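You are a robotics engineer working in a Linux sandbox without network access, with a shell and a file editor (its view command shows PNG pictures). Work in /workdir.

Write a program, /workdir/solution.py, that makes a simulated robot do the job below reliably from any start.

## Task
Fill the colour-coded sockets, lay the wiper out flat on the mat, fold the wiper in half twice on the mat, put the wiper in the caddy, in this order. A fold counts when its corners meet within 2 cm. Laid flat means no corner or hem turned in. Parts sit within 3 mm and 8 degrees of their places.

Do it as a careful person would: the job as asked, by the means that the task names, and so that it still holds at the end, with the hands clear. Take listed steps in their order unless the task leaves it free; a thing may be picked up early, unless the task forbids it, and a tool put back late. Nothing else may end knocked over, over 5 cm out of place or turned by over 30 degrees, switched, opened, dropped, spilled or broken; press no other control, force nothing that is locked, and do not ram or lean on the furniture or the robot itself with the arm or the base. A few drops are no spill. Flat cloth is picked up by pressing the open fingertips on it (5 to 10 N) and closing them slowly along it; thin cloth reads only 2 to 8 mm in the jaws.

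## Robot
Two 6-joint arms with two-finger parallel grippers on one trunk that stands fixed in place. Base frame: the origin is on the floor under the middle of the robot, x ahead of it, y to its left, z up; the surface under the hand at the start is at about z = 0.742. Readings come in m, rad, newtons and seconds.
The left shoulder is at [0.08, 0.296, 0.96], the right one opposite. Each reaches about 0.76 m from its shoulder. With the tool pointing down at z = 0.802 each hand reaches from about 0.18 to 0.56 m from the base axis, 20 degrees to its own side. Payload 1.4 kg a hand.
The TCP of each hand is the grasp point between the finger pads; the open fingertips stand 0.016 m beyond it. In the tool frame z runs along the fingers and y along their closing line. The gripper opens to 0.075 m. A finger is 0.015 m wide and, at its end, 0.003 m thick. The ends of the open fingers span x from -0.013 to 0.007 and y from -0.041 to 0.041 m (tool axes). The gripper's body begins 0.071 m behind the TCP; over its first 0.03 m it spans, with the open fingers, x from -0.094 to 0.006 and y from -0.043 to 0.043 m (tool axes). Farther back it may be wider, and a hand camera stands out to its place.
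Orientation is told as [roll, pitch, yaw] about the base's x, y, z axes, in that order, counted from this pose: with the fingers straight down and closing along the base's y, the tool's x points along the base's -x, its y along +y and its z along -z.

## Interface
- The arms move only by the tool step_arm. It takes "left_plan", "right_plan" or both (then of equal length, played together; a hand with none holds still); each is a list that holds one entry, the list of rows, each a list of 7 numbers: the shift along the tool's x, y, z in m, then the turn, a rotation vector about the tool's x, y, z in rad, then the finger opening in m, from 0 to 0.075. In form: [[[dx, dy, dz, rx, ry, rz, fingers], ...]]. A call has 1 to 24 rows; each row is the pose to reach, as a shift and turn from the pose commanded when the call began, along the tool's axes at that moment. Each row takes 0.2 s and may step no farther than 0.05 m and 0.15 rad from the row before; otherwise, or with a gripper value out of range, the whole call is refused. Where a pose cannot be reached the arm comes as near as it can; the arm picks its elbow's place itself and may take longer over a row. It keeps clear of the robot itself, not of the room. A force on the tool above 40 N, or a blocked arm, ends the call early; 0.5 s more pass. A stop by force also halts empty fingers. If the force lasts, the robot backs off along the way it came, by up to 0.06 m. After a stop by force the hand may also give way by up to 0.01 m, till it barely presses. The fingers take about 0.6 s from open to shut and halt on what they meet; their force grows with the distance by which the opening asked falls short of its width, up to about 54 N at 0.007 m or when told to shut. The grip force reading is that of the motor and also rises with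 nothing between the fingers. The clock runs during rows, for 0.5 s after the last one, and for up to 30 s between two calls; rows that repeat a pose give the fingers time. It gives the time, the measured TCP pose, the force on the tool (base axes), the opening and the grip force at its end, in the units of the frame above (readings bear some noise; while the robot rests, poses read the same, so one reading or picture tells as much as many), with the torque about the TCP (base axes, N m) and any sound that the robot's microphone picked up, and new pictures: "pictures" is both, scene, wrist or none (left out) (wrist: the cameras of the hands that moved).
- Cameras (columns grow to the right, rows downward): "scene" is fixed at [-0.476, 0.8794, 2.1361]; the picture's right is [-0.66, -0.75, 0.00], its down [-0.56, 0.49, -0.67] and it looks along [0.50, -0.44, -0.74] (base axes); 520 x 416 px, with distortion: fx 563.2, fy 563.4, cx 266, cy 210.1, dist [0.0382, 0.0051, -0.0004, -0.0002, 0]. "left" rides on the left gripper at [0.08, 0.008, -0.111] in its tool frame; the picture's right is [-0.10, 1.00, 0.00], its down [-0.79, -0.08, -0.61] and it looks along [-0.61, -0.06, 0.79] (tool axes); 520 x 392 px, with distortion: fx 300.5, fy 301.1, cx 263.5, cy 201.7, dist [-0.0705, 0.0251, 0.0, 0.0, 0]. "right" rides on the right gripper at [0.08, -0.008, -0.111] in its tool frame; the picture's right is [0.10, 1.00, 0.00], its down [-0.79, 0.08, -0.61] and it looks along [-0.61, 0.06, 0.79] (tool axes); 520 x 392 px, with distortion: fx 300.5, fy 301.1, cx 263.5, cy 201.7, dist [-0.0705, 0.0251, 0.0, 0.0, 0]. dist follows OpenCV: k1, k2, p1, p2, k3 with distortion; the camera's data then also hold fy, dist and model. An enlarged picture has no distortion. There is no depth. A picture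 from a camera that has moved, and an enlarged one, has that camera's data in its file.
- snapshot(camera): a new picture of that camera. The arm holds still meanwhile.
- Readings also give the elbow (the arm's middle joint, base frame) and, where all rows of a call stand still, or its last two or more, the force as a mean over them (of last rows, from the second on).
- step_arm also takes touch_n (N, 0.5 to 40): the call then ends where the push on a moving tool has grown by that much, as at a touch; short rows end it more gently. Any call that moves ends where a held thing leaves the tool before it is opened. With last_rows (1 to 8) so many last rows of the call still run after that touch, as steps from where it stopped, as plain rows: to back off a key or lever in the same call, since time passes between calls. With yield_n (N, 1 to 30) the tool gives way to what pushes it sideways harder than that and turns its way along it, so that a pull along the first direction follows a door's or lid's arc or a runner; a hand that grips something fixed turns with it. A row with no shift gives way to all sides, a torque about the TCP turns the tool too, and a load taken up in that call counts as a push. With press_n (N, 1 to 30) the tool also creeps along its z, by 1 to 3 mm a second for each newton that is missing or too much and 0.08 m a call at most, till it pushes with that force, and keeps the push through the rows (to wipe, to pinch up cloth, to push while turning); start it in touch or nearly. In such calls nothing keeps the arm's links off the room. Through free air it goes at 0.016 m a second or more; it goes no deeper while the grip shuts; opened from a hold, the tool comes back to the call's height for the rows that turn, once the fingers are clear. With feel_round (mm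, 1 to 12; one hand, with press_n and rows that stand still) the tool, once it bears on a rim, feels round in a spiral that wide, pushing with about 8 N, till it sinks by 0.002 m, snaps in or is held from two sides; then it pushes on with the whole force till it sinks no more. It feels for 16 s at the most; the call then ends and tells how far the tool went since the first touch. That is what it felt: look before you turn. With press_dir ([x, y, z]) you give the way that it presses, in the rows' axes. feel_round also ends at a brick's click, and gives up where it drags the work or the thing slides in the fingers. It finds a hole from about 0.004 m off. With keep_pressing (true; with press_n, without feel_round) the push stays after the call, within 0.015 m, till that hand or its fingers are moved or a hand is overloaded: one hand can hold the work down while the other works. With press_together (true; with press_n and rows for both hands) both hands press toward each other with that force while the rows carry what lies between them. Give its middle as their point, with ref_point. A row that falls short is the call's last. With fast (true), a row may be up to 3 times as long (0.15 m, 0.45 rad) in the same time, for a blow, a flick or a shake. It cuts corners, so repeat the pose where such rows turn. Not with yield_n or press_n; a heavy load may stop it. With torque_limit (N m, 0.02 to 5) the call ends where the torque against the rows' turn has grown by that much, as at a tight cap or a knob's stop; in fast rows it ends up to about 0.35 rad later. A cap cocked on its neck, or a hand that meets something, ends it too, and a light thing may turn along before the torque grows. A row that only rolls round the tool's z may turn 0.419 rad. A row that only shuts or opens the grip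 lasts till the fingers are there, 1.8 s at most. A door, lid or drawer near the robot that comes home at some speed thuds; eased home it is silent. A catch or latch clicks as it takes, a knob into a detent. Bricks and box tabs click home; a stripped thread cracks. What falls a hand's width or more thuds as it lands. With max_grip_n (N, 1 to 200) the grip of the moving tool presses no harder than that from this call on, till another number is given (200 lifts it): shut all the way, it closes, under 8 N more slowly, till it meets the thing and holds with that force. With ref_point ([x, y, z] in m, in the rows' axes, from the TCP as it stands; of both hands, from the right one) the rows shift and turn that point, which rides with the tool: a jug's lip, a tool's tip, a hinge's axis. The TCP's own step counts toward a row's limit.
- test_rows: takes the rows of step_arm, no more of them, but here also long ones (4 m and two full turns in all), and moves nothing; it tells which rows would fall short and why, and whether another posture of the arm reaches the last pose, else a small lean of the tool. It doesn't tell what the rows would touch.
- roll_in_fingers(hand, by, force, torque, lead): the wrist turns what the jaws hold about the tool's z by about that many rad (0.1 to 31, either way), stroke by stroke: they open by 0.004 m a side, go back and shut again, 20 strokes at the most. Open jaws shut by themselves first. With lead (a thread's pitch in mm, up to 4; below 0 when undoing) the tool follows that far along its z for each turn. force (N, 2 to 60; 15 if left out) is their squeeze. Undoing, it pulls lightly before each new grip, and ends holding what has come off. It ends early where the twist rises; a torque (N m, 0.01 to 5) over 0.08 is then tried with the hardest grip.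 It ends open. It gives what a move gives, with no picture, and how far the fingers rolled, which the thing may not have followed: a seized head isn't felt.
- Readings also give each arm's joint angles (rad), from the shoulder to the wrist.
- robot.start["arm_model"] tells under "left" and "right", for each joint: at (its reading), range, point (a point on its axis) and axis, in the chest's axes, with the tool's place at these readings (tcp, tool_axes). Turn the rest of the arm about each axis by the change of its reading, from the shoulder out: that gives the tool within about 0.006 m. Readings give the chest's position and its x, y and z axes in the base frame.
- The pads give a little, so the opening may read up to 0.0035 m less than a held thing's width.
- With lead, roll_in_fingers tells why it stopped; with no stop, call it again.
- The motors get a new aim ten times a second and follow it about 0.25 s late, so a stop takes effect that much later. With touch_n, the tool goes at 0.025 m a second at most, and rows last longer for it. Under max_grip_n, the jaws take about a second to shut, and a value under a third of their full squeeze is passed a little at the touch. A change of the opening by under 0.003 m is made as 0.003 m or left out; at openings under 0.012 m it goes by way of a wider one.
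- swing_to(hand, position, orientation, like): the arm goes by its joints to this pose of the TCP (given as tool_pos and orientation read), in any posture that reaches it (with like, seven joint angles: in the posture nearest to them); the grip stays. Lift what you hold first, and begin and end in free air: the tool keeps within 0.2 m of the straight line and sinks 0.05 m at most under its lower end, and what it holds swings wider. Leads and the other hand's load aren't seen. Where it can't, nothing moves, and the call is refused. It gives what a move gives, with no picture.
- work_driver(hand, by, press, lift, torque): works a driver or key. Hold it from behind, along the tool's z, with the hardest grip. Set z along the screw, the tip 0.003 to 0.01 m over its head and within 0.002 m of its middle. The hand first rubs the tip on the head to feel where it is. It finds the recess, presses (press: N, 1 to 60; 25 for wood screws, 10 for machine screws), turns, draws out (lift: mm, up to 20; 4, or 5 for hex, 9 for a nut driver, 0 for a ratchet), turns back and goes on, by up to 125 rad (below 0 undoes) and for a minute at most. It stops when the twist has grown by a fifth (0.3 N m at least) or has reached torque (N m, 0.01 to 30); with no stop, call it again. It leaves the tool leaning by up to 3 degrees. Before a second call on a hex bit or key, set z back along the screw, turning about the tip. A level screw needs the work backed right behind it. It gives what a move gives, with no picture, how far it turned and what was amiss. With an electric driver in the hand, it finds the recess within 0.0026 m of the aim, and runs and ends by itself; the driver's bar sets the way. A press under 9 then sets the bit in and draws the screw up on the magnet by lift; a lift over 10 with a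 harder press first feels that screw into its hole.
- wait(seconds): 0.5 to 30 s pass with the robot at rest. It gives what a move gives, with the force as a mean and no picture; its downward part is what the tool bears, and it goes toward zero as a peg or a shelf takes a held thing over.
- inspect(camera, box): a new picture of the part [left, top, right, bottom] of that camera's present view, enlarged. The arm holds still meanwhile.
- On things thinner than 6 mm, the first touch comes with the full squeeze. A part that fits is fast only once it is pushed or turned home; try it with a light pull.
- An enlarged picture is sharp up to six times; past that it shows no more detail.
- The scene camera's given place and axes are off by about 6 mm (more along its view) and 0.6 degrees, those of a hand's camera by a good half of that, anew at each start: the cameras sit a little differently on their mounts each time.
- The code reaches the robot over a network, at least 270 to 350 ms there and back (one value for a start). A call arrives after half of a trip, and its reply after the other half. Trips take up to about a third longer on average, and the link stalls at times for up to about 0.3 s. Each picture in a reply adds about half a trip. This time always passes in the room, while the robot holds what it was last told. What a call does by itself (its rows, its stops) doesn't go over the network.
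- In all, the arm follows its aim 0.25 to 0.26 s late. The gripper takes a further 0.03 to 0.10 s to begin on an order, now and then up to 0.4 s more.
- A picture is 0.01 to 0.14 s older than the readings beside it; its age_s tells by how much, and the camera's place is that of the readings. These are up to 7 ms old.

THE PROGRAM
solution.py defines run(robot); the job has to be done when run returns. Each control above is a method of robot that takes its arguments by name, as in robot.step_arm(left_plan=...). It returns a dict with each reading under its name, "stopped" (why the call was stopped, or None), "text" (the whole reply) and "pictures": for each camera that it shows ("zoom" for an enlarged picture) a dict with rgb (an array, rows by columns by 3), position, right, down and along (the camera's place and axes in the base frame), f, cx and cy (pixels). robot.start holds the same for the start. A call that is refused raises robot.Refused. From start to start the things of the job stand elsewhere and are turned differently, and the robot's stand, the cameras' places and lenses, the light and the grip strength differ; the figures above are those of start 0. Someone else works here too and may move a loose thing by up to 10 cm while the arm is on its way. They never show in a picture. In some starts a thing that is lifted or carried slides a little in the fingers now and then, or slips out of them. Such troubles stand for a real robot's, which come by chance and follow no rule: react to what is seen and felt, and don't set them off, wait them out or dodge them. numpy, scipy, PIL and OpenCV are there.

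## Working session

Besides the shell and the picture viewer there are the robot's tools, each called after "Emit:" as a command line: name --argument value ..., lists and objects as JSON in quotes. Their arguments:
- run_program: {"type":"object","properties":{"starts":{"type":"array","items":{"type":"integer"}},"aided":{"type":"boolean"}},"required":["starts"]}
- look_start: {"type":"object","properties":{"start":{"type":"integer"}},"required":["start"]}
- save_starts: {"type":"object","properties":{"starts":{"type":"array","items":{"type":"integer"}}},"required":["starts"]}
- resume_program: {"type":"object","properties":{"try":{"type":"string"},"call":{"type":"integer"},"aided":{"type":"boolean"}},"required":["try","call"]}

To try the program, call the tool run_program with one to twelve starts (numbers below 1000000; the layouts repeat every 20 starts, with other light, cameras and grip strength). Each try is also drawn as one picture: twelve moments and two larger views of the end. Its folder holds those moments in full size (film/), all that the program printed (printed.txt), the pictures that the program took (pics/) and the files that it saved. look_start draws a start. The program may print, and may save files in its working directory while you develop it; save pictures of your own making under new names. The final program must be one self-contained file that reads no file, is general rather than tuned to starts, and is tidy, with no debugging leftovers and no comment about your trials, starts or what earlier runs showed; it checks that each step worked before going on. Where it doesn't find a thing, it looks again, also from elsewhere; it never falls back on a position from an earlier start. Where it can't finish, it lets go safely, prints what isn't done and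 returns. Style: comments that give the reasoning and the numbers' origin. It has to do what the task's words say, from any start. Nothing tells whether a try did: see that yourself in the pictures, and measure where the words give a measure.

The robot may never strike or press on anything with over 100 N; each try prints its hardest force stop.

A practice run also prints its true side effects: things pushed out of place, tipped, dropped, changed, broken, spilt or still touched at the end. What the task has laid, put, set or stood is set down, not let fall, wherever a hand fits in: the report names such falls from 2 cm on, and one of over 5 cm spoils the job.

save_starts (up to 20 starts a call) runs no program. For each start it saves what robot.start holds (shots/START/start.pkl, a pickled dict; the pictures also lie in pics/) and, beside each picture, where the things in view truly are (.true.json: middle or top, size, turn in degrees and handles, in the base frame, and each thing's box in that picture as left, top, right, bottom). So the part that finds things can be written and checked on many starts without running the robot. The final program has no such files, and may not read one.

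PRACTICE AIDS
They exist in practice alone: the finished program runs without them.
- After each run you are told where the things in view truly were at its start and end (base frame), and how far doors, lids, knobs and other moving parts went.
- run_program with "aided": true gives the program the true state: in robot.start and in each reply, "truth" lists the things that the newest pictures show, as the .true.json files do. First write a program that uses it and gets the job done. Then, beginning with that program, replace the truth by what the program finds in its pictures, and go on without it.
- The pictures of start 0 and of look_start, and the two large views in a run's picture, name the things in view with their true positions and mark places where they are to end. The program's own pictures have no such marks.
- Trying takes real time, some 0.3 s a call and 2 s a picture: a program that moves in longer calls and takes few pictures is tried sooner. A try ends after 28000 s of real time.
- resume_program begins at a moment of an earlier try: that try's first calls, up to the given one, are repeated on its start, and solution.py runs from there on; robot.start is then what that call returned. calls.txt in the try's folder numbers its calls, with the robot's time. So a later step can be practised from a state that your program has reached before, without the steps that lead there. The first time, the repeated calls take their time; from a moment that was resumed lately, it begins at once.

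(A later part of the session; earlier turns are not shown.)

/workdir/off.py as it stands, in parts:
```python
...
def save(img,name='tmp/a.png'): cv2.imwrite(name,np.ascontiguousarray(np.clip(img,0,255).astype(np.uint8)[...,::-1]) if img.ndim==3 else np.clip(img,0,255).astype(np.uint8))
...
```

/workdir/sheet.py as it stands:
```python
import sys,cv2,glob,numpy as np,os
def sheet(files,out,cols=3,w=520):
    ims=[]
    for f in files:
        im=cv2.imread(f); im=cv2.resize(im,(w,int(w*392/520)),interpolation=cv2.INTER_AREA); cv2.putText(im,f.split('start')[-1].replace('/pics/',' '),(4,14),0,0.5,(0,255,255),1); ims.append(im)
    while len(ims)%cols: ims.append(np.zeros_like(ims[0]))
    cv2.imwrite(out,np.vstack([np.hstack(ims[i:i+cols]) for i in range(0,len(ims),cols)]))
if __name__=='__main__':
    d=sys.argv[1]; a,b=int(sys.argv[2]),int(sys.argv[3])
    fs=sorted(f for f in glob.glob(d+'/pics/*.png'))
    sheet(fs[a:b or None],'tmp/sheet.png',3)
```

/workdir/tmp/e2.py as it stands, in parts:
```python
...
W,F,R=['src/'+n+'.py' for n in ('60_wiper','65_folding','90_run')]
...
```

Emit:
run_program --starts '[136,137,138,139,140,141,142,143,144,145,148,152]'

```text
start 136: the program ran to its end; ended at 635 s after 393 calls; force stops 0; side effects: none; picture: runs/194_start136/film.png
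truly, at the start (base frame, m): oil dropper middle [0.355, 0.349, 0.782], turned -24.0 degrees; tip brush middle [0.338, 0.209, 0.776], turned -52.0 degrees; green gauge middle [0.349, 0.287, 0.773], turned 39.0 degrees; red gauge middle [0.325, 0.49, 0.773], turned -51.0 degrees; wax stick middle [0.395, 0.424, 0.771], turned 179.0 degrees; wiper middle [0.516, -0.388, 0.742], its own corners [[0.324, -0.298, 0.742], [0.384, -0.558, 0.742], [0.713, -0.482, 0.741], [0.646, -0.212, 0.743]], 99% lying open; mat top [0.52, -0.07, 0.742], turned -90.0 degrees; caddy top [0.588, 0.275, 0.744], turned -90.0 degrees; caddy middle [0.56, 0.275, 0.752], turned -90.0 degrees
truly, at the end (base frame, m): oil dropper middle [0.428, 0.354, 0.786], turned 15.0 degrees; tip brush middle [0.428, 0.314, 0.78], turned -33.0 degrees; green gauge middle [0.427, 0.275, 0.776], turned 25.0 degrees; red gauge middle [0.428, 0.234, 0.776], turned -23.0 degrees; wax stick middle [0.428, 0.194, 0.774], turned 174.0 degrees; wiper middle [0.556, 0.261, 0.748], its own corners [[0.629, 0.185, 0.755], [0.634, 0.216, 0.745], [0.634, 0.199, 0.745], [0.628, 0.177, 0.755]], 28% lying open; mat top [0.52, -0.07, 0.742], turned -90.0 degrees; caddy top [0.588, 0.275, 0.744], turned -90.0 degrees; caddy middle [0.56, 0.275, 0.752], turned -90.0 degrees
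truly, parts that move: spares box lid flap turns from 90 (shut) to 0 (open) degrees: 0 at the start, 0 to 0 on the way, 0 at the end
trying again: the wiper lies neither flat nor evenly folded
done: the parts are in their sockets and the folded wiper is in the caddy

start 137: the program ran to its end; ended at 581 s after 352 calls; force stops 0; side effects: none; picture: runs/194_start137/film.png
truly, at the start (base frame, m): oil dropper middle [0.29, 0.194, 0.782], turned 59.0 degrees; tip brush middle [0.414, 0.497, 0.776], turned -77.0 degrees; green gauge middle [0.292, 0.372, 0.773], turned -7.0 degrees; red gauge middle [0.49, 0.452, 0.773], turned -22.0 degrees; wax stick middle [0.254, 0.414, 0.771], turned 46.0 degrees; wiper middle [0.43, -0.436, 0.741], its own corners [[0.224, -0.386, 0.742], [0.335, -0.629, 0.742], [0.642, -0.489, 0.741], [0.522, -0.238, 0.743]], 99% lying open; mat top [0.47, -0.07, 0.742], turned -90.0 degrees; caddy top [0.538, 0.275, 0.744], turned -90.0 degrees; caddy middle [0.51, 0.275, 0.752], turned -90.0 degrees
truly, at the end (base frame, m): oil dropper middle [0.378, 0.354, 0.786], turned 88.0 degrees; tip brush middle [0.378, 0.315, 0.78], turned -53.0 degrees; green gauge middle [0.378, 0.274, 0.776], turned -29.0 degrees; red gauge middle [0.379, 0.234, 0.776], turned 6.0 degrees; wax stick middle [0.377, 0.194, 0.774], turned 36.0 degrees; wiper middle [0.516, 0.277, 0.748], its own corners [[0.591, 0.21, 0.758], [0.593, 0.21, 0.745], [0.595, 0.21, 0.747], [0.592, 0.208, 0.757]], 26% lying open; mat top [0.47, -0.07, 0.742], turned -90.0 degrees; caddy top [0.538, 0.275, 0.744], turned -90.0 degrees; caddy middle [0.51, 0.275, 0.752], turned -90.0 degrees
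done: the parts are in their sockets and the folded wiper is in the caddy

start 138: the program ran to its end; ended at 640 s after 382 calls; force stops 0; side effects: none; picture: runs/194_start138/film.png
truly, at the start (base frame, m): oil dropper middle [0.517, 0.487, 0.782], turned 81.0 degrees; tip brush middle [0.409, 0.236, 0.776], turned 48.0 degrees; green gauge middle [0.445, 0.529, 0.773], turned 105.0 degrees; red gauge middle [0.455, 0.569, 0.773], turned 98.0 degrees; wax stick middle [0.373, 0.411, 0.771], turned -160.0 degrees; wiper middle [0.511, -0.372, 0.741], its own corners [[0.396, -0.195, 0.744], [0.309, -0.448, 0.739], [0.629, -0.556, 0.741], [0.714, -0.291, 0.741]], 99% lying open; mat top [0.57, -0.02, 0.742], turned -90.0 degrees; caddy top [0.638, 0.325, 0.744], turned -90.0 degrees
truly, at the end (base frame, m): oil dropper middle [0.478, 0.405, 0.786], turned 179.0 degrees; tip brush middle [0.478, 0.365, 0.78], turned 68.0 degrees; green gauge middle [0.477, 0.324, 0.776], turned 90.0 degrees; red gauge middle [0.478, 0.284, 0.776], turned 58.0 degrees; wax stick middle [0.479, 0.244, 0.774], turned -166.0 degrees; wiper middle [0.612, 0.325, 0.748], its own corners [[0.693, 0.266, 0.756], [0.695, 0.262, 0.745], [0.697, 0.263, 0.746], [0.693, 0.262, 0.757]], 26% lying open; mat top [0.57, -0.02, 0.742], turned -90.0 degrees; caddy top [0.638, 0.325, 0.744], turned -90.0 degrees; caddy middle [0.61, 0.325, 0.752], turned -90.0 degrees
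truly, parts that move: spares box lid flap turns from 90 (shut) to 0 (open) degrees: 0 at the start, 0 to 0 on the way, 0 at the end
done: the parts are in their sockets and the folded wiper is in the caddy

start 139: the program ran to its end; ended at 586 s after 354 calls; force stops 0; side effects: none; picture: runs/194_start139/film.png
truly, at the start (base frame, m): oil dropper middle [0.256, 0.283, 0.782], turned -114.0 degrees; tip brush middle [0.244, 0.187, 0.776], turned -59.0 degrees; green gauge middle [0.306, 0.443, 0.773], turned 87.0 degrees; red gauge middle [0.252, 0.375, 0.773], turned 92.0 degrees; wax stick middle [0.229, 0.452, 0.771], turned 92.0 degrees; wiper middle [0.401, -0.454, 0.741], its own corners [[0.279, -0.281, 0.742], [0.202, -0.537, 0.742], [0.527, -0.633, 0.741], [0.601, -0.365, 0.741]], 99% lying open; mat top [0.42, -0.07, 0.742], turned -90.0 degrees; caddy top [0.488, 0.275, 0.744], turned -90.0 degrees; caddy middle [0.46, 0.275, 0.752], turned -90.0 degrees
truly, at the end (base frame, m): oil dropper middle [0.328, 0.355, 0.786], turned -84.0 degrees; tip brush middle [0.328, 0.315, 0.78], turned -33.0 degrees; green gauge middle [0.328, 0.275, 0.776], turned 64.0 degrees; red gauge middle [0.328, 0.234, 0.776], turned 122.0 degrees; wax stick middle [0.328, 0.194, 0.774], turned 89.0 degrees; wiper middle [0.476, 0.286, 0.748], its own corners [[0.555, 0.224, 0.757], [0.55, 0.216, 0.745], [0.554, 0.217, 0.746], [0.553, 0.22, 0.757]], 26% lying open; mat top [0.42, -0.07, 0.742], turned -90.0 degrees; caddy top [0.488, 0.275, 0.744], turned -90.0 degrees; caddy middle [0.46, 0.275, 0.752], turned -90.0 degrees
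truly, parts that move: spares box lid flap turns from 90 (shut) to 0 (open) degrees: 0 at the start, 0 to 0 on the way, 0 at the end
done: the parts are in their sockets and the folded wiper is in the caddy

start 140: the program ran to its end; ended at 523 s after 319 calls; force stops 0; side effects: none; picture: runs/194_start140/film.png
truly, at the start (base frame, m): oil dropper middle [0.234, 0.334, 0.782], turned 131.0 degrees; tip brush middle [0.233, 0.413, 0.776], turned 118.0 degrees; green gauge middle [0.215, 0.179, 0.773], turned -56.0 degrees; red gauge middle [0.249, 0.243, 0.773], turned -59.0 degrees; wax stick middle [0.323, 0.478, 0.771], turned -139.0 degrees; wiper middle [0.451, -0.362, 0.742], its own corners [[0.273, -0.248, 0.744], [0.298, -0.513, 0.742], [0.634, -0.481, 0.741], [0.603, -0.205, 0.743]], 99% lying open; mat top [0.42, -0.07, 0.742], turned -90.0 degrees; caddy top [0.488, 0.275, 0.744], turned -90.0 degrees; caddy middle [0.46, 0.275, 0.752], turned -90.0 degrees
truly, at the end (base frame, m): oil dropper middle [0.327, 0.355, 0.786], turned 160.0 degrees; tip brush middle [0.328, 0.315, 0.78], turned 138.0 degrees; green gauge middle [0.328, 0.274, 0.776], turned -79.0 degrees; red gauge middle [0.328, 0.235, 0.776], turned -27.0 degrees; wax stick middle [0.328, 0.194, 0.774], turned -145.0 degrees; wiper middle [0.475, 0.271, 0.748], its own corners [[0.556, 0.207, 0.755], [0.551, 0.206, 0.745], [0.555, 0.206, 0.746], [0.556, 0.203, 0.755]], 26% lying open; mat top [0.42, -0.07, 0.742], turned -90.0 degrees; caddy top [0.488, 0.275, 0.744], turned -90.0 degrees; caddy middle [0.46, 0.275, 0.752], turned -90.0 degrees
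truly, parts that move: spares box lid flap turns from 90 (shut) to 0 (open) degrees: 0 at the start, 0 to 0 on the way, 0 at the end
done: the parts are in their sockets and the folded wiper is in the caddy

start 141: the program ran to its end; ended at 579 s after 348 calls; force stops 0; side effects: none; picture: runs/194_start141/film.png
truly, at the start (base frame, m): oil dropper middle [0.465, 0.4, 0.782], turned 36.0 degrees; tip brush middle [0.326, 0.24, 0.776], turned -17.0 degrees; green gauge middle [0.323, 0.188, 0.773], turned 18.0 degrees; red gauge middle [0.338, 0.142, 0.773], turned 11.0 degrees; wax stick middle [0.365, 0.359, 0.771], turned 67.0 degrees; wiper middle [0.492, -0.408, 0.742], its own corners [[0.289, -0.349, 0.742], [0.388, -0.597, 0.742], [0.702, -0.471, 0.741], [0.594, -0.214, 0.743]], 99% lying open; mat top [0.52, -0.12, 0.742], turned -90.0 degrees; caddy top [0.588, 0.225, 0.744], turned -90.0 degrees; caddy middle [0.56, 0.225, 0.752], turned -90.0 degrees
truly, at the end (base frame, m): oil dropper middle [0.428, 0.304, 0.786], turned 64.0 degrees; tip brush middle [0.428, 0.264, 0.78], turned 0.0 degrees; green gauge middle [0.427, 0.224, 0.776], turned 64.0 degrees; red gauge middle [0.428, 0.184, 0.776], turned 78.0 degrees; wax stick middle [0.428, 0.144, 0.774], turned 61.0 degrees; wiper middle [0.565, 0.213, 0.748], its own corners [[0.645, 0.153, 0.758], [0.645, 0.151, 0.745], [0.648, 0.151, 0.747], [0.645, 0.148, 0.759]], 25% lying open; mat top [0.52, -0.12, 0.742], turned -90.0 degrees; caddy top [0.588, 0.225, 0.744], turned -90.0 degrees; caddy middle [0.56, 0.225, 0.752], turned -90.0 degrees
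truly, parts that move: spares box lid flap turns from 90 (shut) to 0 (open) degrees: 0 at the start, 0 to 0 on the way, 0 at the end
done: the parts are in their sockets and the folded wiper is in the caddy

start 142: the program ran to its end; ended at 631 s after 371 calls; force stops 0; side effects: none; picture: runs/194_start142/film.png
truly, at the start (base frame, m): oil dropper middle [0.315, 0.266, 0.782], turned 121.0 degrees; tip brush middle [0.323, 0.36, 0.776], turned 10.0 degrees; green gauge middle [0.486, 0.575, 0.773], turned -155.0 degrees; red gauge middle [0.439, 0.475, 0.773], turned -120.0 degrees; wax stick middle [0.318, 0.498, 0.771], turned -19.0 degrees; wiper middle [0.516, -0.319, 0.742], its own corners [[0.347, -0.192, 0.744], [0.351, -0.458, 0.742], [0.689, -0.453, 0.741], [0.68, -0.175, 0.743]], 100% lying open; mat top [0.52, -0.02, 0.742], turned -90.0 degrees; caddy top [0.588, 0.325, 0.744], turned -90.0 degrees; caddy middle [0.56, 0.325, 0.752], turned -90.0 degrees
truly, at the end (base frame, m): oil dropper middle [0.428, 0.404, 0.786], turned 153.0 degrees; tip brush middle [0.427, 0.364, 0.78], turned 30.0 degrees; green gauge middle [0.428, 0.325, 0.776], turned -90.0 degrees; red gauge middle [0.428, 0.284, 0.776], turned -91.0 degrees; wax stick middle [0.428, 0.244, 0.774], turned -25.0 degrees; wiper middle [0.568, 0.329, 0.748], its own corners [[0.65, 0.27, 0.755], [0.65, 0.268, 0.745], [0.653, 0.267, 0.747], [0.651, 0.266, 0.756]], 26% lying open; mat top [0.52, -0.02, 0.742], turned -90.0 degrees; caddy top [0.588, 0.325, 0.744], turned -90.0 degrees; caddy middle [0.56, 0.325, 0.752], turned -90.0 degrees
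truly, parts that move: spares box lid flap turns from 90 (shut) to 0 (open) degrees: 0 at the start, 0 to 0 on the way, 0 at the end; spares box lid turns from 90 (shut) to 0 (open) degrees: 0 at the start, 0 to 0 on the way, 0 at the end; spares box left lid wing turns from 90 (shut) to 0 (open) degrees: 0 at the start, 0 to 0 on the way, 0 at the end
trying again: the fingers didn't catch a clean pleat
done: the parts are in their sockets and the folded wiper is in the caddy

start 143: the program ran to its end; ended at 625 s after 372 calls; force stops 0; side effects: none; picture: runs/194_start143/film.png
truly, at the start (base frame, m): oil dropper middle [0.399, 0.446, 0.782], turned 173.0 degrees; tip brush middle [0.348, 0.194, 0.776], turned 4.0 degrees; green gauge middle [0.309, 0.132, 0.773], turned 69.0 degrees; red gauge middle [0.306, 0.184, 0.773], turned 43.0 degrees; wax stick middle [0.375, 0.376, 0.771], turned 80.0 degrees; wiper middle [0.464, -0.507, 0.741], its own corners [[0.256, -0.465, 0.739], [0.374, -0.699, 0.745], [0.678, -0.553, 0.741], [0.549, -0.306, 0.743]], 99% lying open; mat top [0.52, -0.12, 0.742], turned -90.0 degrees; caddy top [0.588, 0.225, 0.744], turned -90.0 degrees; caddy middle [0.56, 0.225, 0.752], turned -90.0 degrees
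truly, at the end (base frame, m): oil dropper middle [0.429, 0.304, 0.786], turned -159.0 degrees; tip brush middle [0.427, 0.265, 0.78], turned 25.0 degrees; green gauge middle [0.428, 0.224, 0.776], turned 44.0 degrees; red gauge middle [0.428, 0.184, 0.776], turned 83.0 degrees; wax stick middle [0.428, 0.144, 0.774], turned 86.0 degrees; wiper middle [0.557, 0.216, 0.747], its own corners [[0.633, 0.152, 0.755], [0.632, 0.146, 0.745], [0.634, 0.144, 0.747], [0.633, 0.145, 0.756]], 26% lying open; mat top [0.52, -0.12, 0.742], turned -90.0 degrees; caddy top [0.588, 0.225, 0.744], turned -90.0 degrees; caddy middle [0.56, 0.225, 0.752], turned -90.0 degrees
truly, parts that move: spares box lid flap turns from 90 (shut) to 0 (open) degrees: 0 at the start, 0 to 0 on the way, 0 at the end
done: the parts are in their sockets and the folded wiper is in the caddy

start 144: the program ran to its end; ended at 671 s after 396 calls; force stops 0; side effects: none; picture: runs/194_start144/film.png
truly, at the start (base frame, m): oil dropper middle [0.351, 0.219, 0.782], turned -93.0 degrees; tip brush middle [0.422, 0.38, 0.776], turned -21.0 degrees; green gauge middle [0.35, 0.3, 0.773], turned 33.0 degrees; red gauge middle [0.314, 0.163, 0.773], turned -167.0 degrees; wax stick middle [0.316, 0.418, 0.771], turned 86.0 degrees; wiper middle [0.536, -0.504, 0.741], its own corners [[0.338, -0.429, 0.742], [0.418, -0.684, 0.742], [0.74, -0.583, 0.741], [0.652, -0.319, 0.743]], 99% lying open; mat top [0.52, -0.12, 0.742], turned -90.0 degrees; caddy top [0.588, 0.225, 0.744], turned -90.0 degrees; caddy middle [0.56, 0.225, 0.752], turned -90.0 degrees
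truly, at the end (base frame, m): oil dropper middle [0.429, 0.305, 0.786], turned -62.0 degrees; tip brush middle [0.428, 0.264, 0.78], turned -1.0 degrees; green gauge middle [0.428, 0.224, 0.776], turned 46.0 degrees; red gauge middle [0.428, 0.184, 0.776], turned -162.0 degrees; wax stick middle [0.428, 0.144, 0.774], turned 81.0 degrees; wiper middle [0.557, 0.251, 0.748], its own corners [[0.631, 0.188, 0.761], [0.631, 0.181, 0.745], [0.633, 0.181, 0.747], [0.631, 0.18, 0.757]], 26% lying open; mat top [0.52, -0.12, 0.742], turned -90.0 degrees; caddy top [0.588, 0.225, 0.744], turned -90.0 degrees; caddy middle [0.56, 0.225, 0.752], turned -90.0 degrees
truly, parts that move: spares box lid flap turns from 90 (shut) to 0 (open) degrees: 0 at the start, 0 to 0 on the way, 0 at the end
done: the parts are in their sockets and the folded wiper is in the caddy

start 145: the program ran to its end; ended at 592 s after 353 calls; force stops 0; side effects: none; picture: runs/194_start145/film.png
truly, at the start (base frame, m): oil dropper middle [0.352, 0.379, 0.782], turned -99.0 degrees; tip brush middle [0.363, 0.277, 0.776], turned -134.0 degrees; green gauge middle [0.36, 0.222, 0.773], turned -116.0 degrees; red gauge middle [0.427, 0.397, 0.773], turned 33.0 degrees; wax stick middle [0.338, 0.131, 0.771], turned -56.0 degrees; wiper middle [0.518, -0.472, 0.742], its own corners [[0.388, -0.305, 0.745], [0.323, -0.563, 0.742], [0.651, -0.646, 0.741], [0.714, -0.375, 0.741]], 99% lying open; mat top [0.52, -0.12, 0.742], turned -90.0 degrees; caddy top [0.588, 0.225, 0.744], turned -90.0 degrees; caddy middle [0.56, 0.225, 0.752], turned -90.0 degrees
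truly, at the end (base frame, m): oil dropper middle [0.428, 0.304, 0.786], turned -72.0 degrees; tip brush middle [0.428, 0.264, 0.78], turned -105.0 degrees; green gauge middle [0.428, 0.224, 0.776], turned -73.0 degrees; red gauge middle [0.429, 0.184, 0.776], turned 72.0 degrees; wax stick middle [0.429, 0.144, 0.774], turned -61.0 degrees; wiper middle [0.563, 0.228, 0.748], its own corners [[0.641, 0.168, 0.759], [0.638, 0.159, 0.745], [0.641, 0.159, 0.747], [0.642, 0.163, 0.758]], 26% lying open; mat top [0.52, -0.12, 0.742], turned -90.0 degrees; caddy top [0.588, 0.225, 0.744], turned -90.0 degrees; caddy middle [0.56, 0.225, 0.752], turned -90.0 degrees
done: the parts are in their sockets and the folded wiper is in the caddy

start 148: the program ran to its end; ended at 598 s after 371 calls; force stops 0; side effects: none; picture: runs/194_start148/film.png
truly, at the start (base frame, m): oil dropper middle [0.349, 0.432, 0.782], turned 120.0 degrees; tip brush middle [0.327, 0.147, 0.776], turned -83.0 degrees; green gauge middle [0.431, 0.418, 0.773], turned 163.0 degrees; red gauge middle [0.324, 0.371, 0.773], turned 39.0 degrees; wax stick middle [0.345, 0.293, 0.771], turned -27.0 degrees; wiper middle [0.506, -0.387, 0.742], its own corners [[0.34, -0.255, 0.744], [0.339, -0.522, 0.742], [0.676, -0.524, 0.741], [0.674, -0.246, 0.743]], 99% lying open; mat top [0.52, -0.12, 0.742], turned -90.0 degrees; caddy top [0.588, 0.225, 0.744], turned -90.0 degrees; caddy middle [0.56, 0.225, 0.752], turned -90.0 degrees
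truly, at the end (base frame, m): oil dropper middle [0.428, 0.304, 0.786], turned 151.0 degrees; tip brush middle [0.428, 0.265, 0.78], turned -54.0 degrees; green gauge middle [0.427, 0.224, 0.776], turned 148.0 degrees; red gauge middle [0.428, 0.184, 0.776], turned 99.0 degrees; wax stick middle [0.428, 0.144, 0.774], turned -33.0 degrees; wiper middle [0.556, 0.228, 0.748], its own corners [[0.639, 0.168, 0.754], [0.632, 0.163, 0.745], [0.635, 0.164, 0.746], [0.636, 0.164, 0.758]], 26% lying open; mat top [0.52, -0.12, 0.742], turned -90.0 degrees; caddy top [0.588, 0.225, 0.744], turned -90.0 degrees; caddy middle [0.56, 0.225, 0.752], turned -90.0 degrees
truly, parts that move: spares box lid flap turns from 90 (shut) to 0 (open) degrees: 0 at the start, 0 to 0 on the way, 0 at the end
done: the parts are in their sockets and the folded wiper is in the caddy

start 152: the program ran to its end; ended at 820 s after 477 calls; force stops 0; side effects: none; picture: runs/194_start152/film.png
truly, at the start (base frame, m): oil dropper middle [0.37, 0.428, 0.782], turned -7.0 degrees; tip brush middle [0.31, 0.383, 0.776], turned -170.0 degrees; green gauge middle [0.318, 0.448, 0.773], turned -103.0 degrees; red gauge middle [0.246, 0.38, 0.773], turned 104.0 degrees; wax stick middle [0.295, 0.314, 0.771], turned -47.0 degrees; wiper middle [0.513, -0.455, 0.741], its own corners [[0.334, -0.343, 0.742], [0.362, -0.609, 0.742], [0.698, -0.572, 0.741], [0.663, -0.296, 0.741]], 99% lying open; mat top [0.47, -0.07, 0.742], turned -90.0 degrees; caddy top [0.538, 0.275, 0.744], turned -90.0 degrees; caddy middle [0.51, 0.275, 0.752], turned -90.0 degrees
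truly, at the end (base frame, m): oil dropper middle [0.378, 0.354, 0.786], turned 21.0 degrees; tip brush middle [0.378, 0.314, 0.78], turned -143.0 degrees; green gauge middle [0.378, 0.274, 0.776], turned -71.0 degrees; red gauge middle [0.378, 0.234, 0.776], turned -146.0 degrees; wax stick middle [0.378, 0.194, 0.774], turned -41.0 degrees; wiper middle [0.505, 0.271, 0.748], its own corners [[0.585, 0.21, 0.758], [0.581, 0.204, 0.745], [0.584, 0.204, 0.747], [0.585, 0.206, 0.759]], 26% lying open; mat top [0.47, -0.07, 0.742], turned -90.0 degrees; caddy top [0.538, 0.275, 0.744], turned -90.0 degrees; caddy middle [0.51, 0.275, 0.752], turned -90.0 degrees
truly, parts that move: spares box lid flap turns from 90 (shut) to 0 (open) degrees: 0 at the start, 0 to 0 on the way, 0 at the end
trying again: the red gauge slipped from the fingers
trying again: the red gauge slipped from the fingers
done: the parts are in their sockets and the folded wiper is in the caddy
```

```bash
cd /workdir && cat > corners3.py <<'E'
import numpy as np
C={136:[[0.629, 0.185, 0.755], [0.634, 0.216, 0.745], [0.634, 0.199, 0.745], [0.628, 0.177, 0.755]],
137:[[0.591, 0.21, 0.758], [0.593, 0.21, 0.745], [0.595, 0.21, 0.747], [0.592, 0.208, 0.757]],
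138:[[0.693, 0.266, 0.756], [0.695, 0.262, 0.745], [0.697, 0.263, 0.746], [0.693, 0.262, 0.757]],
139:[[0.555, 0.224, 0.757], [0.55, 0.216, 0.745], [0.554, 0.217, 0.746], [0.553, 0.22, 0.757]],
140:[[0.556, 0.207, 0.755], [0.551, 0.206, 0.745], [0.555, 0.206, 0.746], [0.556, 0.203, 0.755]],
141:[[0.645, 0.153, 0.758], [0.645, 0.151, 0.745], [0.648, 0.151, 0.747], [0.645, 0.148, 0.759]],
142:[[0.65, 0.27, 0.755], [0.65, 0.268, 0.745], [0.653, 0.267, 0.747], [0.651, 0.266, 0.756]],
143:[[0.633, 0.152, 0.755], [0.632, 0.146, 0.745], [0.634, 0.144, 0.747], [0.633, 0.145, 0.756]],
144:[[0.631, 0.188, 0.761], [0.631, 0.181, 0.745], [0.633, 0.181, 0.747], [0.631, 0.18, 0.757]],
145:[[0.641, 0.168, 0.759], [0.638, 0.159, 0.745], [0.641, 0.159, 0.747], [0.642, 0.163, 0.758]],
148:[[0.639, 0.168, 0.754], [0.632, 0.163, 0.745], [0.635, 0.164, 0.746], [0.636, 0.164, 0.758]],
152:[[0.585, 0.21, 0.758], [0.581, 0.204, 0.745], [0.584, 0.204, 0.747], [0.585, 0.206, 0.759]]}
for k,c in C.items():
    c=np.array(c)*1000; d=np.linalg.norm(c[:,None]-c,axis=-1); d2=np.linalg.norm((c[:,None]-c)[...,:2],axis=-1)
    print(k,'3D max %.1f  plan max %.1f'%(d.max(),d2.max()))
E
python corners3.py; ls runs/194_start136/pics | grep png | tail -62 | tr '\n' ' '; python - <<'E'
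from sheet import sheet
import glob
fs=sorted(glob.glob('runs/194_start136/pics/*.png'))
sheet(fs[-60:-30],'tmp/s.png',6,330); sheet(fs[-30:],'tmp/s2.png',6,330)
E
```

```text
136 3D max 40.7  plan max 39.5
137 3D max 13.2  plan max 4.0
138 3D max 12.2  plan max 5.0
139 3D max 15.3  plan max 9.4
140 3D max 11.6  plan max 5.8
141 3D max 14.3  plan max 5.0
142 3D max 11.2  plan max 4.2
143 3D max 11.7  plan max 8.1
144 3D max 17.5  plan max 8.0
145 3D max 16.9  plan max 9.5
148 3D max 13.6  plan max 8.6
152 3D max 14.9  plan max 7.2
188_zoom.png 192_zoom.png 198_left.png 203_right.png 205_right.png 207_right.png 210_right.png 218_right.png 220_right.png 223_right.png 226_right.png 235_right.png 237_right.png 239_right.png 241_right.png 250_right.png 252_right.png 255_right.png 257_left.png 258_right.png 263_left.png 264_right.png 274_right.png 276_right.png 278_right.png 280_right.png 289_right.png 291_right.png 293_right.png 295_left.png 296_right.png 303_left.png 304_right.png 312_right.png 315_right.png 324_right.png 326_right.png 333_right.png 342_right.png 344_right.png 351_right.png 360_right.png 362_left.png 364_left.png 366_left.png 369_right.png 377_right.png 382_right.png 385_left.png 395_left.png 397_left.png 399_left.png 401_left.png 404_left.png 407_left.png 416_left.png 418_left.png 421_left.png 424_left.png 433_left.png 435_left.png 438_left.png 
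```

View /workdir/tmp/s.png

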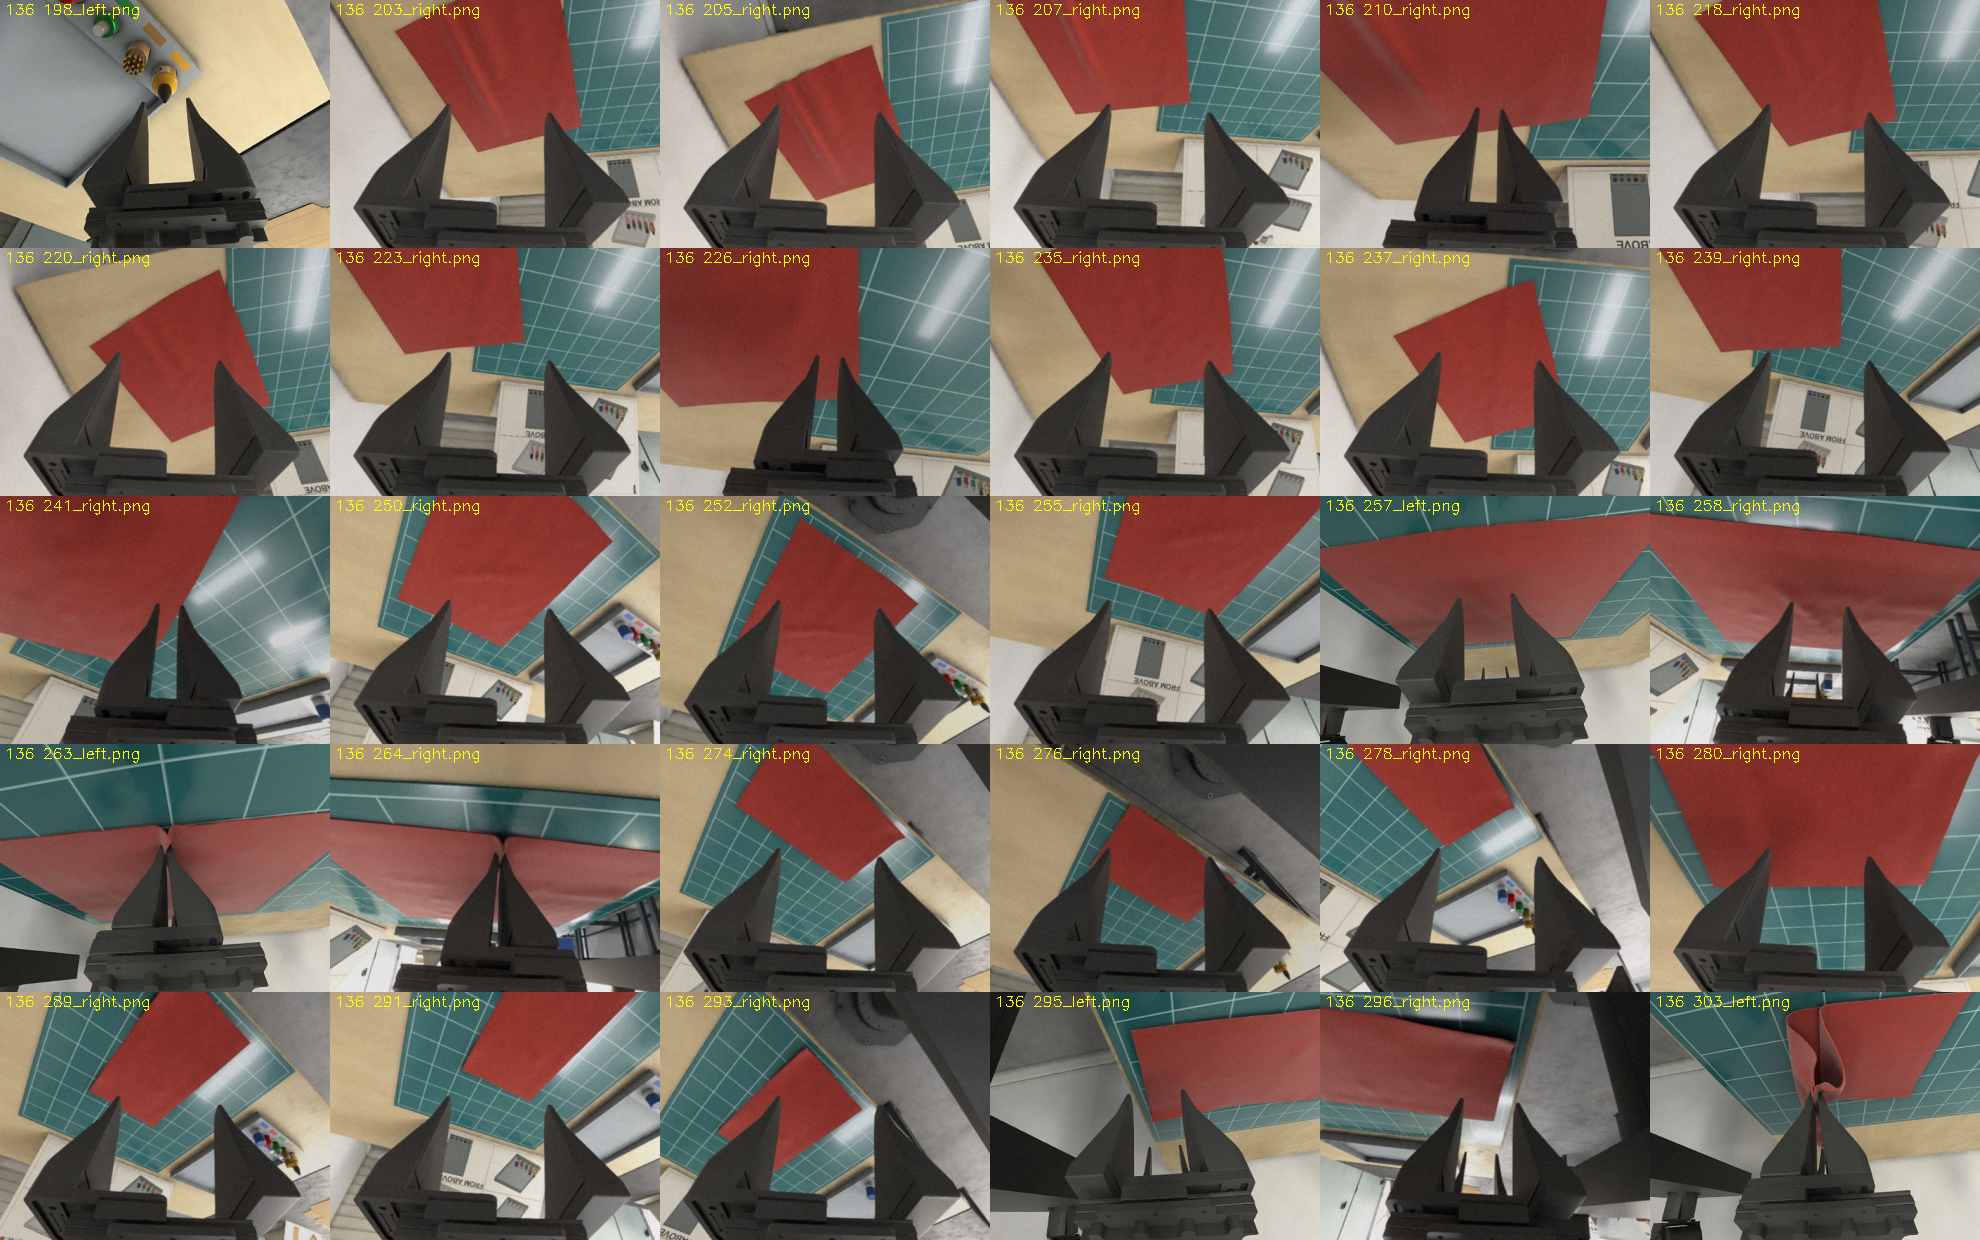

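View /workdir/tmp/s2.png

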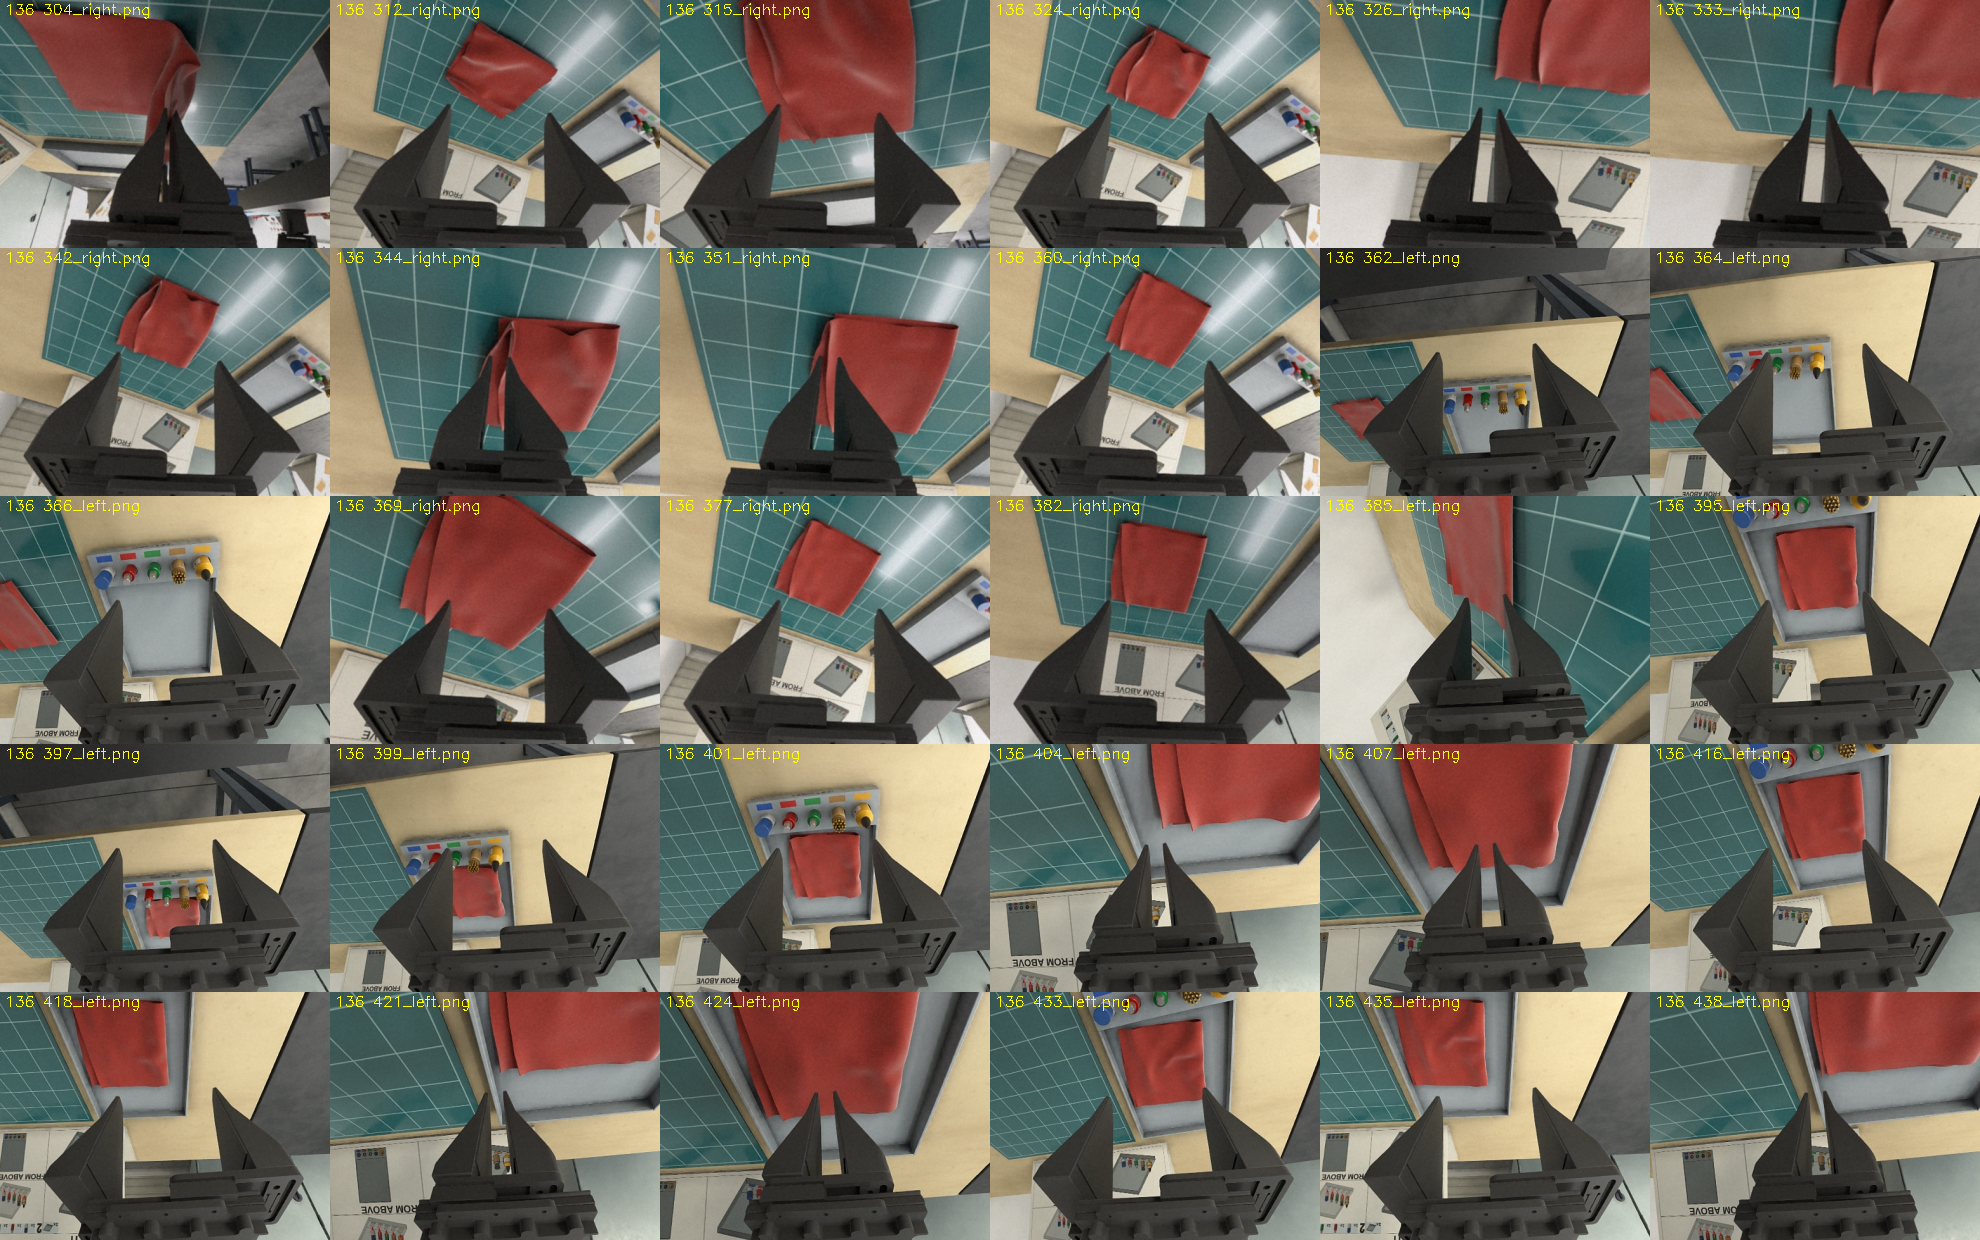

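```bash
cd /workdir && cat > x20.py <<'E'
import glob,json,sys,numpy as np
from PIL import Image,ImageDraw
def pairs(d):
    fs=sorted(glob.glob(d+'/pics/*.png')); out=[]
    for a,b in zip(fs,fs[1:]):
        if a.endswith('left.png') and b.endswith('right.png') and int(b.split('/')[-1][:3])==int(a.split('/')[-1][:3])+1: out.append((a,b))
    return out
ds=sys.argv[2:]; W=Image.new('RGB',(330*6,300*((len(ds)+2)//3)))
for i,d in enumerate(ds):
    d=glob.glob(f'runs/{d}')[0]; a,b=pairs(d)[-1]
    for j,f in enumerate((a,b)):
        m=Image.open(f).convert('RGB').crop((150,0,380,210)).resize((330,300)); ImageDraw.Draw(m).text((3,3),d[-3:]+' '+f.split('/')[-1],fill='yellow')
        W.paste(m,(330*(2*(i%3)+j),300*(i//3)))
W.save(sys.argv[1])
E
python x20.py tmp/s.png 194_start136 192_start132 188_start110 194_start137 194_start138 194_start139 194_start140 194_start141 194_start142 194_start143 194_start144 194_start145
```

```text
(no output)
```

View /workdir/tmp/s.png

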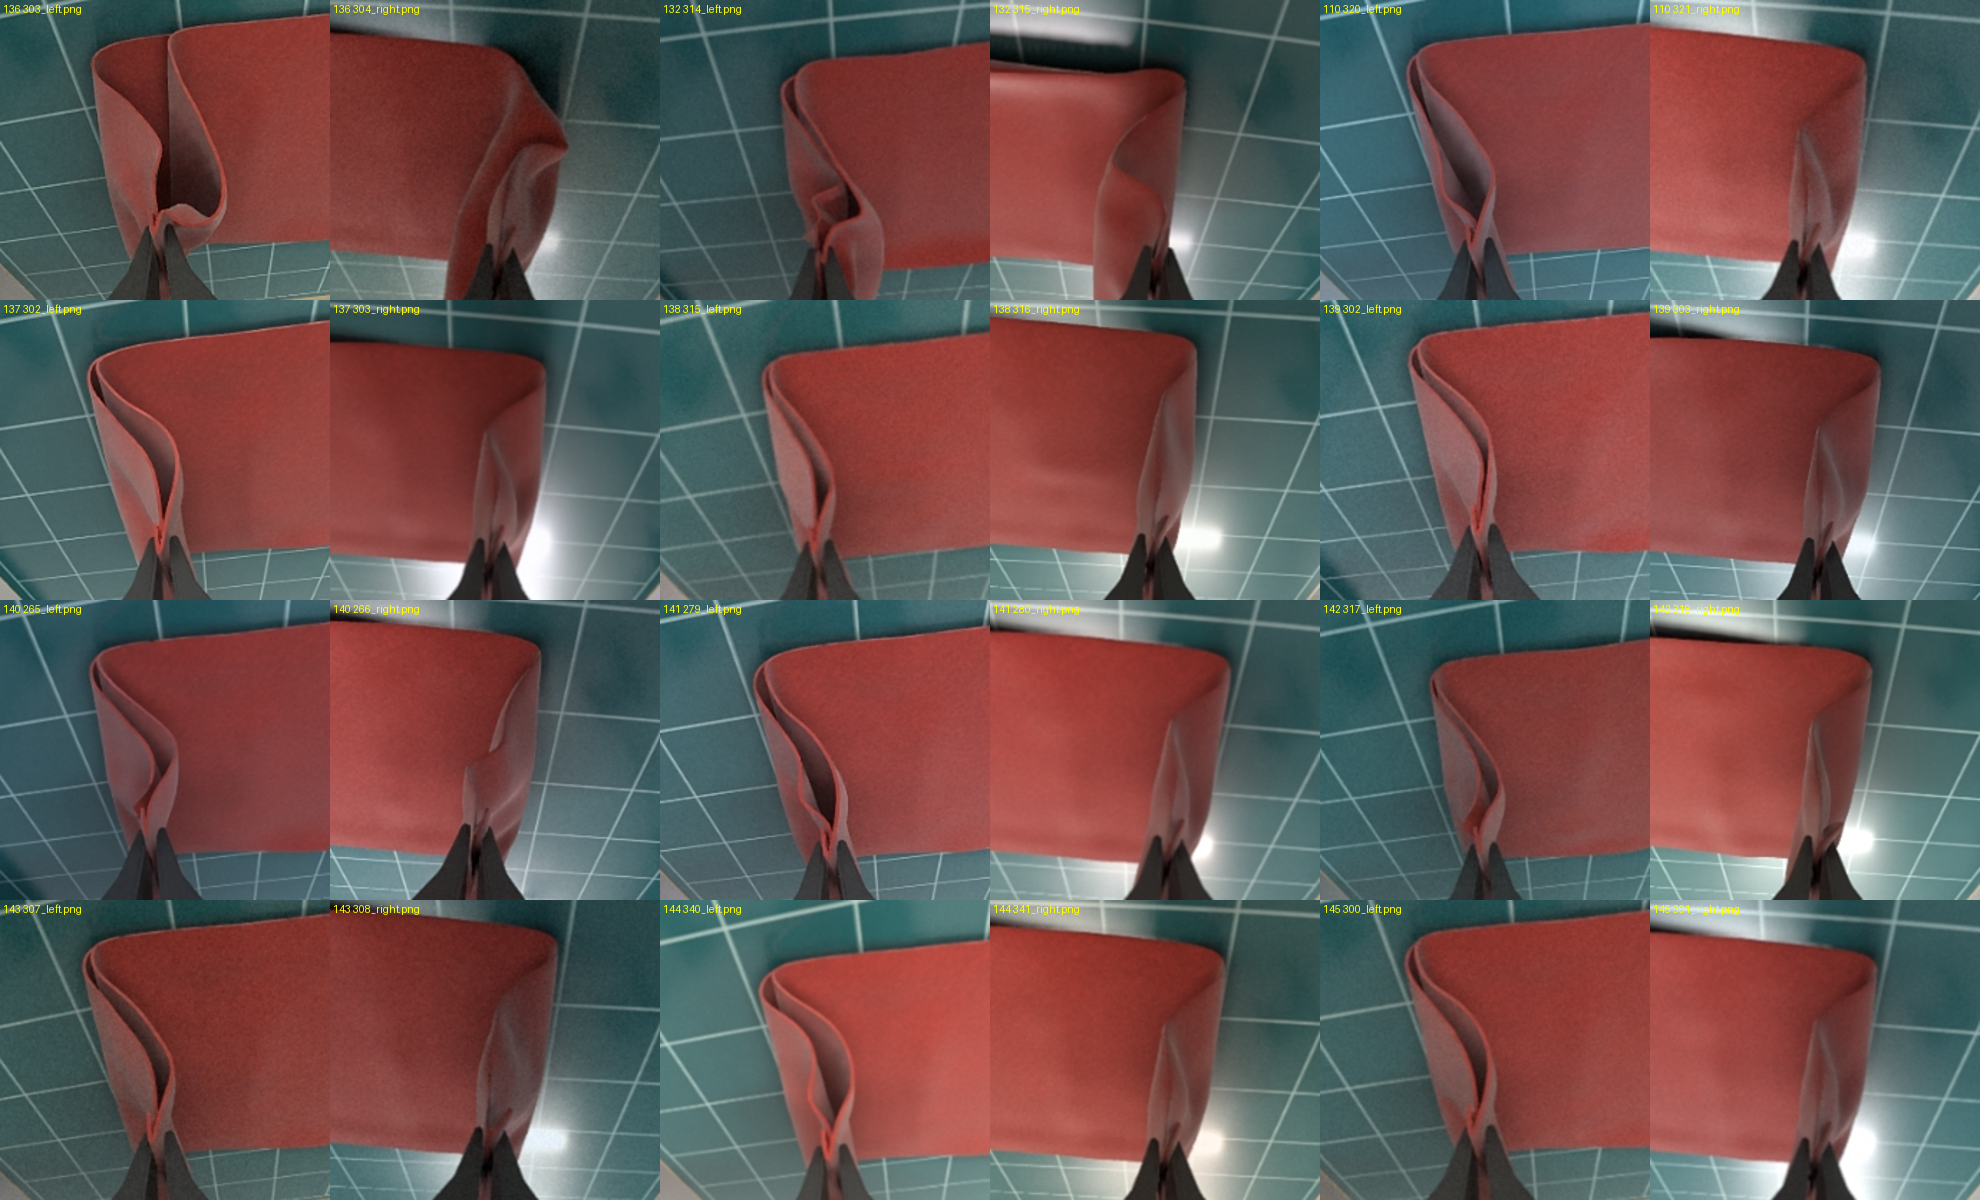

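```bash
cd /workdir && python - <<'E'
import glob
from x20 import pairs
E
for s in 136 137 145; do echo $s; ls runs/194_start$s/pics | grep -c png; done 2>/dev/null; awk 'NR>=236 && NR<=275' runs/194_start136/calls.txt | tr '\n' ';'; echo; python - <<'E'
import glob,json
from sheet import sheet
p='runs/194_start136/pics/'
sheet([p+f for f in ('289_right.png','291_right.png','295_left.png','296_right.png','303_left.png','304_right.png','312_right.png','315_right.png')],'tmp/s.png',4,500)
for f in ('295_left','296_right','303_left','304_right'):
    j=json.load(open(p+f+'.json')); print(f,{k:j[k] for k in j if k in('position','time_s','age_s')})
E
```

```text
136
112
137
103
145
101
236 361.4 s snapshot;237 363.2 s step_arm;238 363.5 s snapshot;239 365.8 s step_arm;240 366.1 s snapshot;241 369.4 s step_arm;242 369.7 s snapshot;243 371.5 s step_arm;244 373.3 s step_arm;245 379.0 s step_arm;246 381.0 s step_arm;247 382.6 s step_arm;248 384.3 s step_arm;249 386.9 s step_arm;250 387.2 s snapshot;251 389.1 s step_arm;252 389.4 s snapshot;253 391.6 s step_arm;254 392.0 s snapshot;255 396.4 s step_arm;256 396.7 s snapshot;257 397.2 s snapshot;258 398.8 s step_arm;259 400.6 s step_arm;260 404.1 s step_arm;261 405.3 s step_arm;262 408.4 s step_arm;263 408.7 s snapshot;264 409.2 s snapshot;265 412.8 s step_arm;266 414.9 s step_arm;267 416.5 s step_arm;268 418.0 s step_arm;269 421.8 s step_arm;270 424.9 s step_arm;271 425.2 s snapshot;272 428.4 s step_arm;273 430.4 s wait;274 430.7 s snapshot;275 432.5 s step_arm;
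295_left {'position': [0.3342, 0.1268, 0.8844], 'age_s': 0.105}
296_right {'position': [0.3162, -0.2494, 0.8862], 'age_s': 0.114}
303_left {'position': [0.4477, 0.1172, 0.9068], 'age_s': 0.13}
304_right {'position': [0.4279, -0.2556, 0.9084], 'age_s': 0.116}Traceback (most recent call last):
  File "<stdin>", line 2, in <module>
  File "/workdir/x20.py", line 14, in <module>
    W.save(sys.argv[1])
           ~~~~~~~~^^^
IndexError: list index out of range
```

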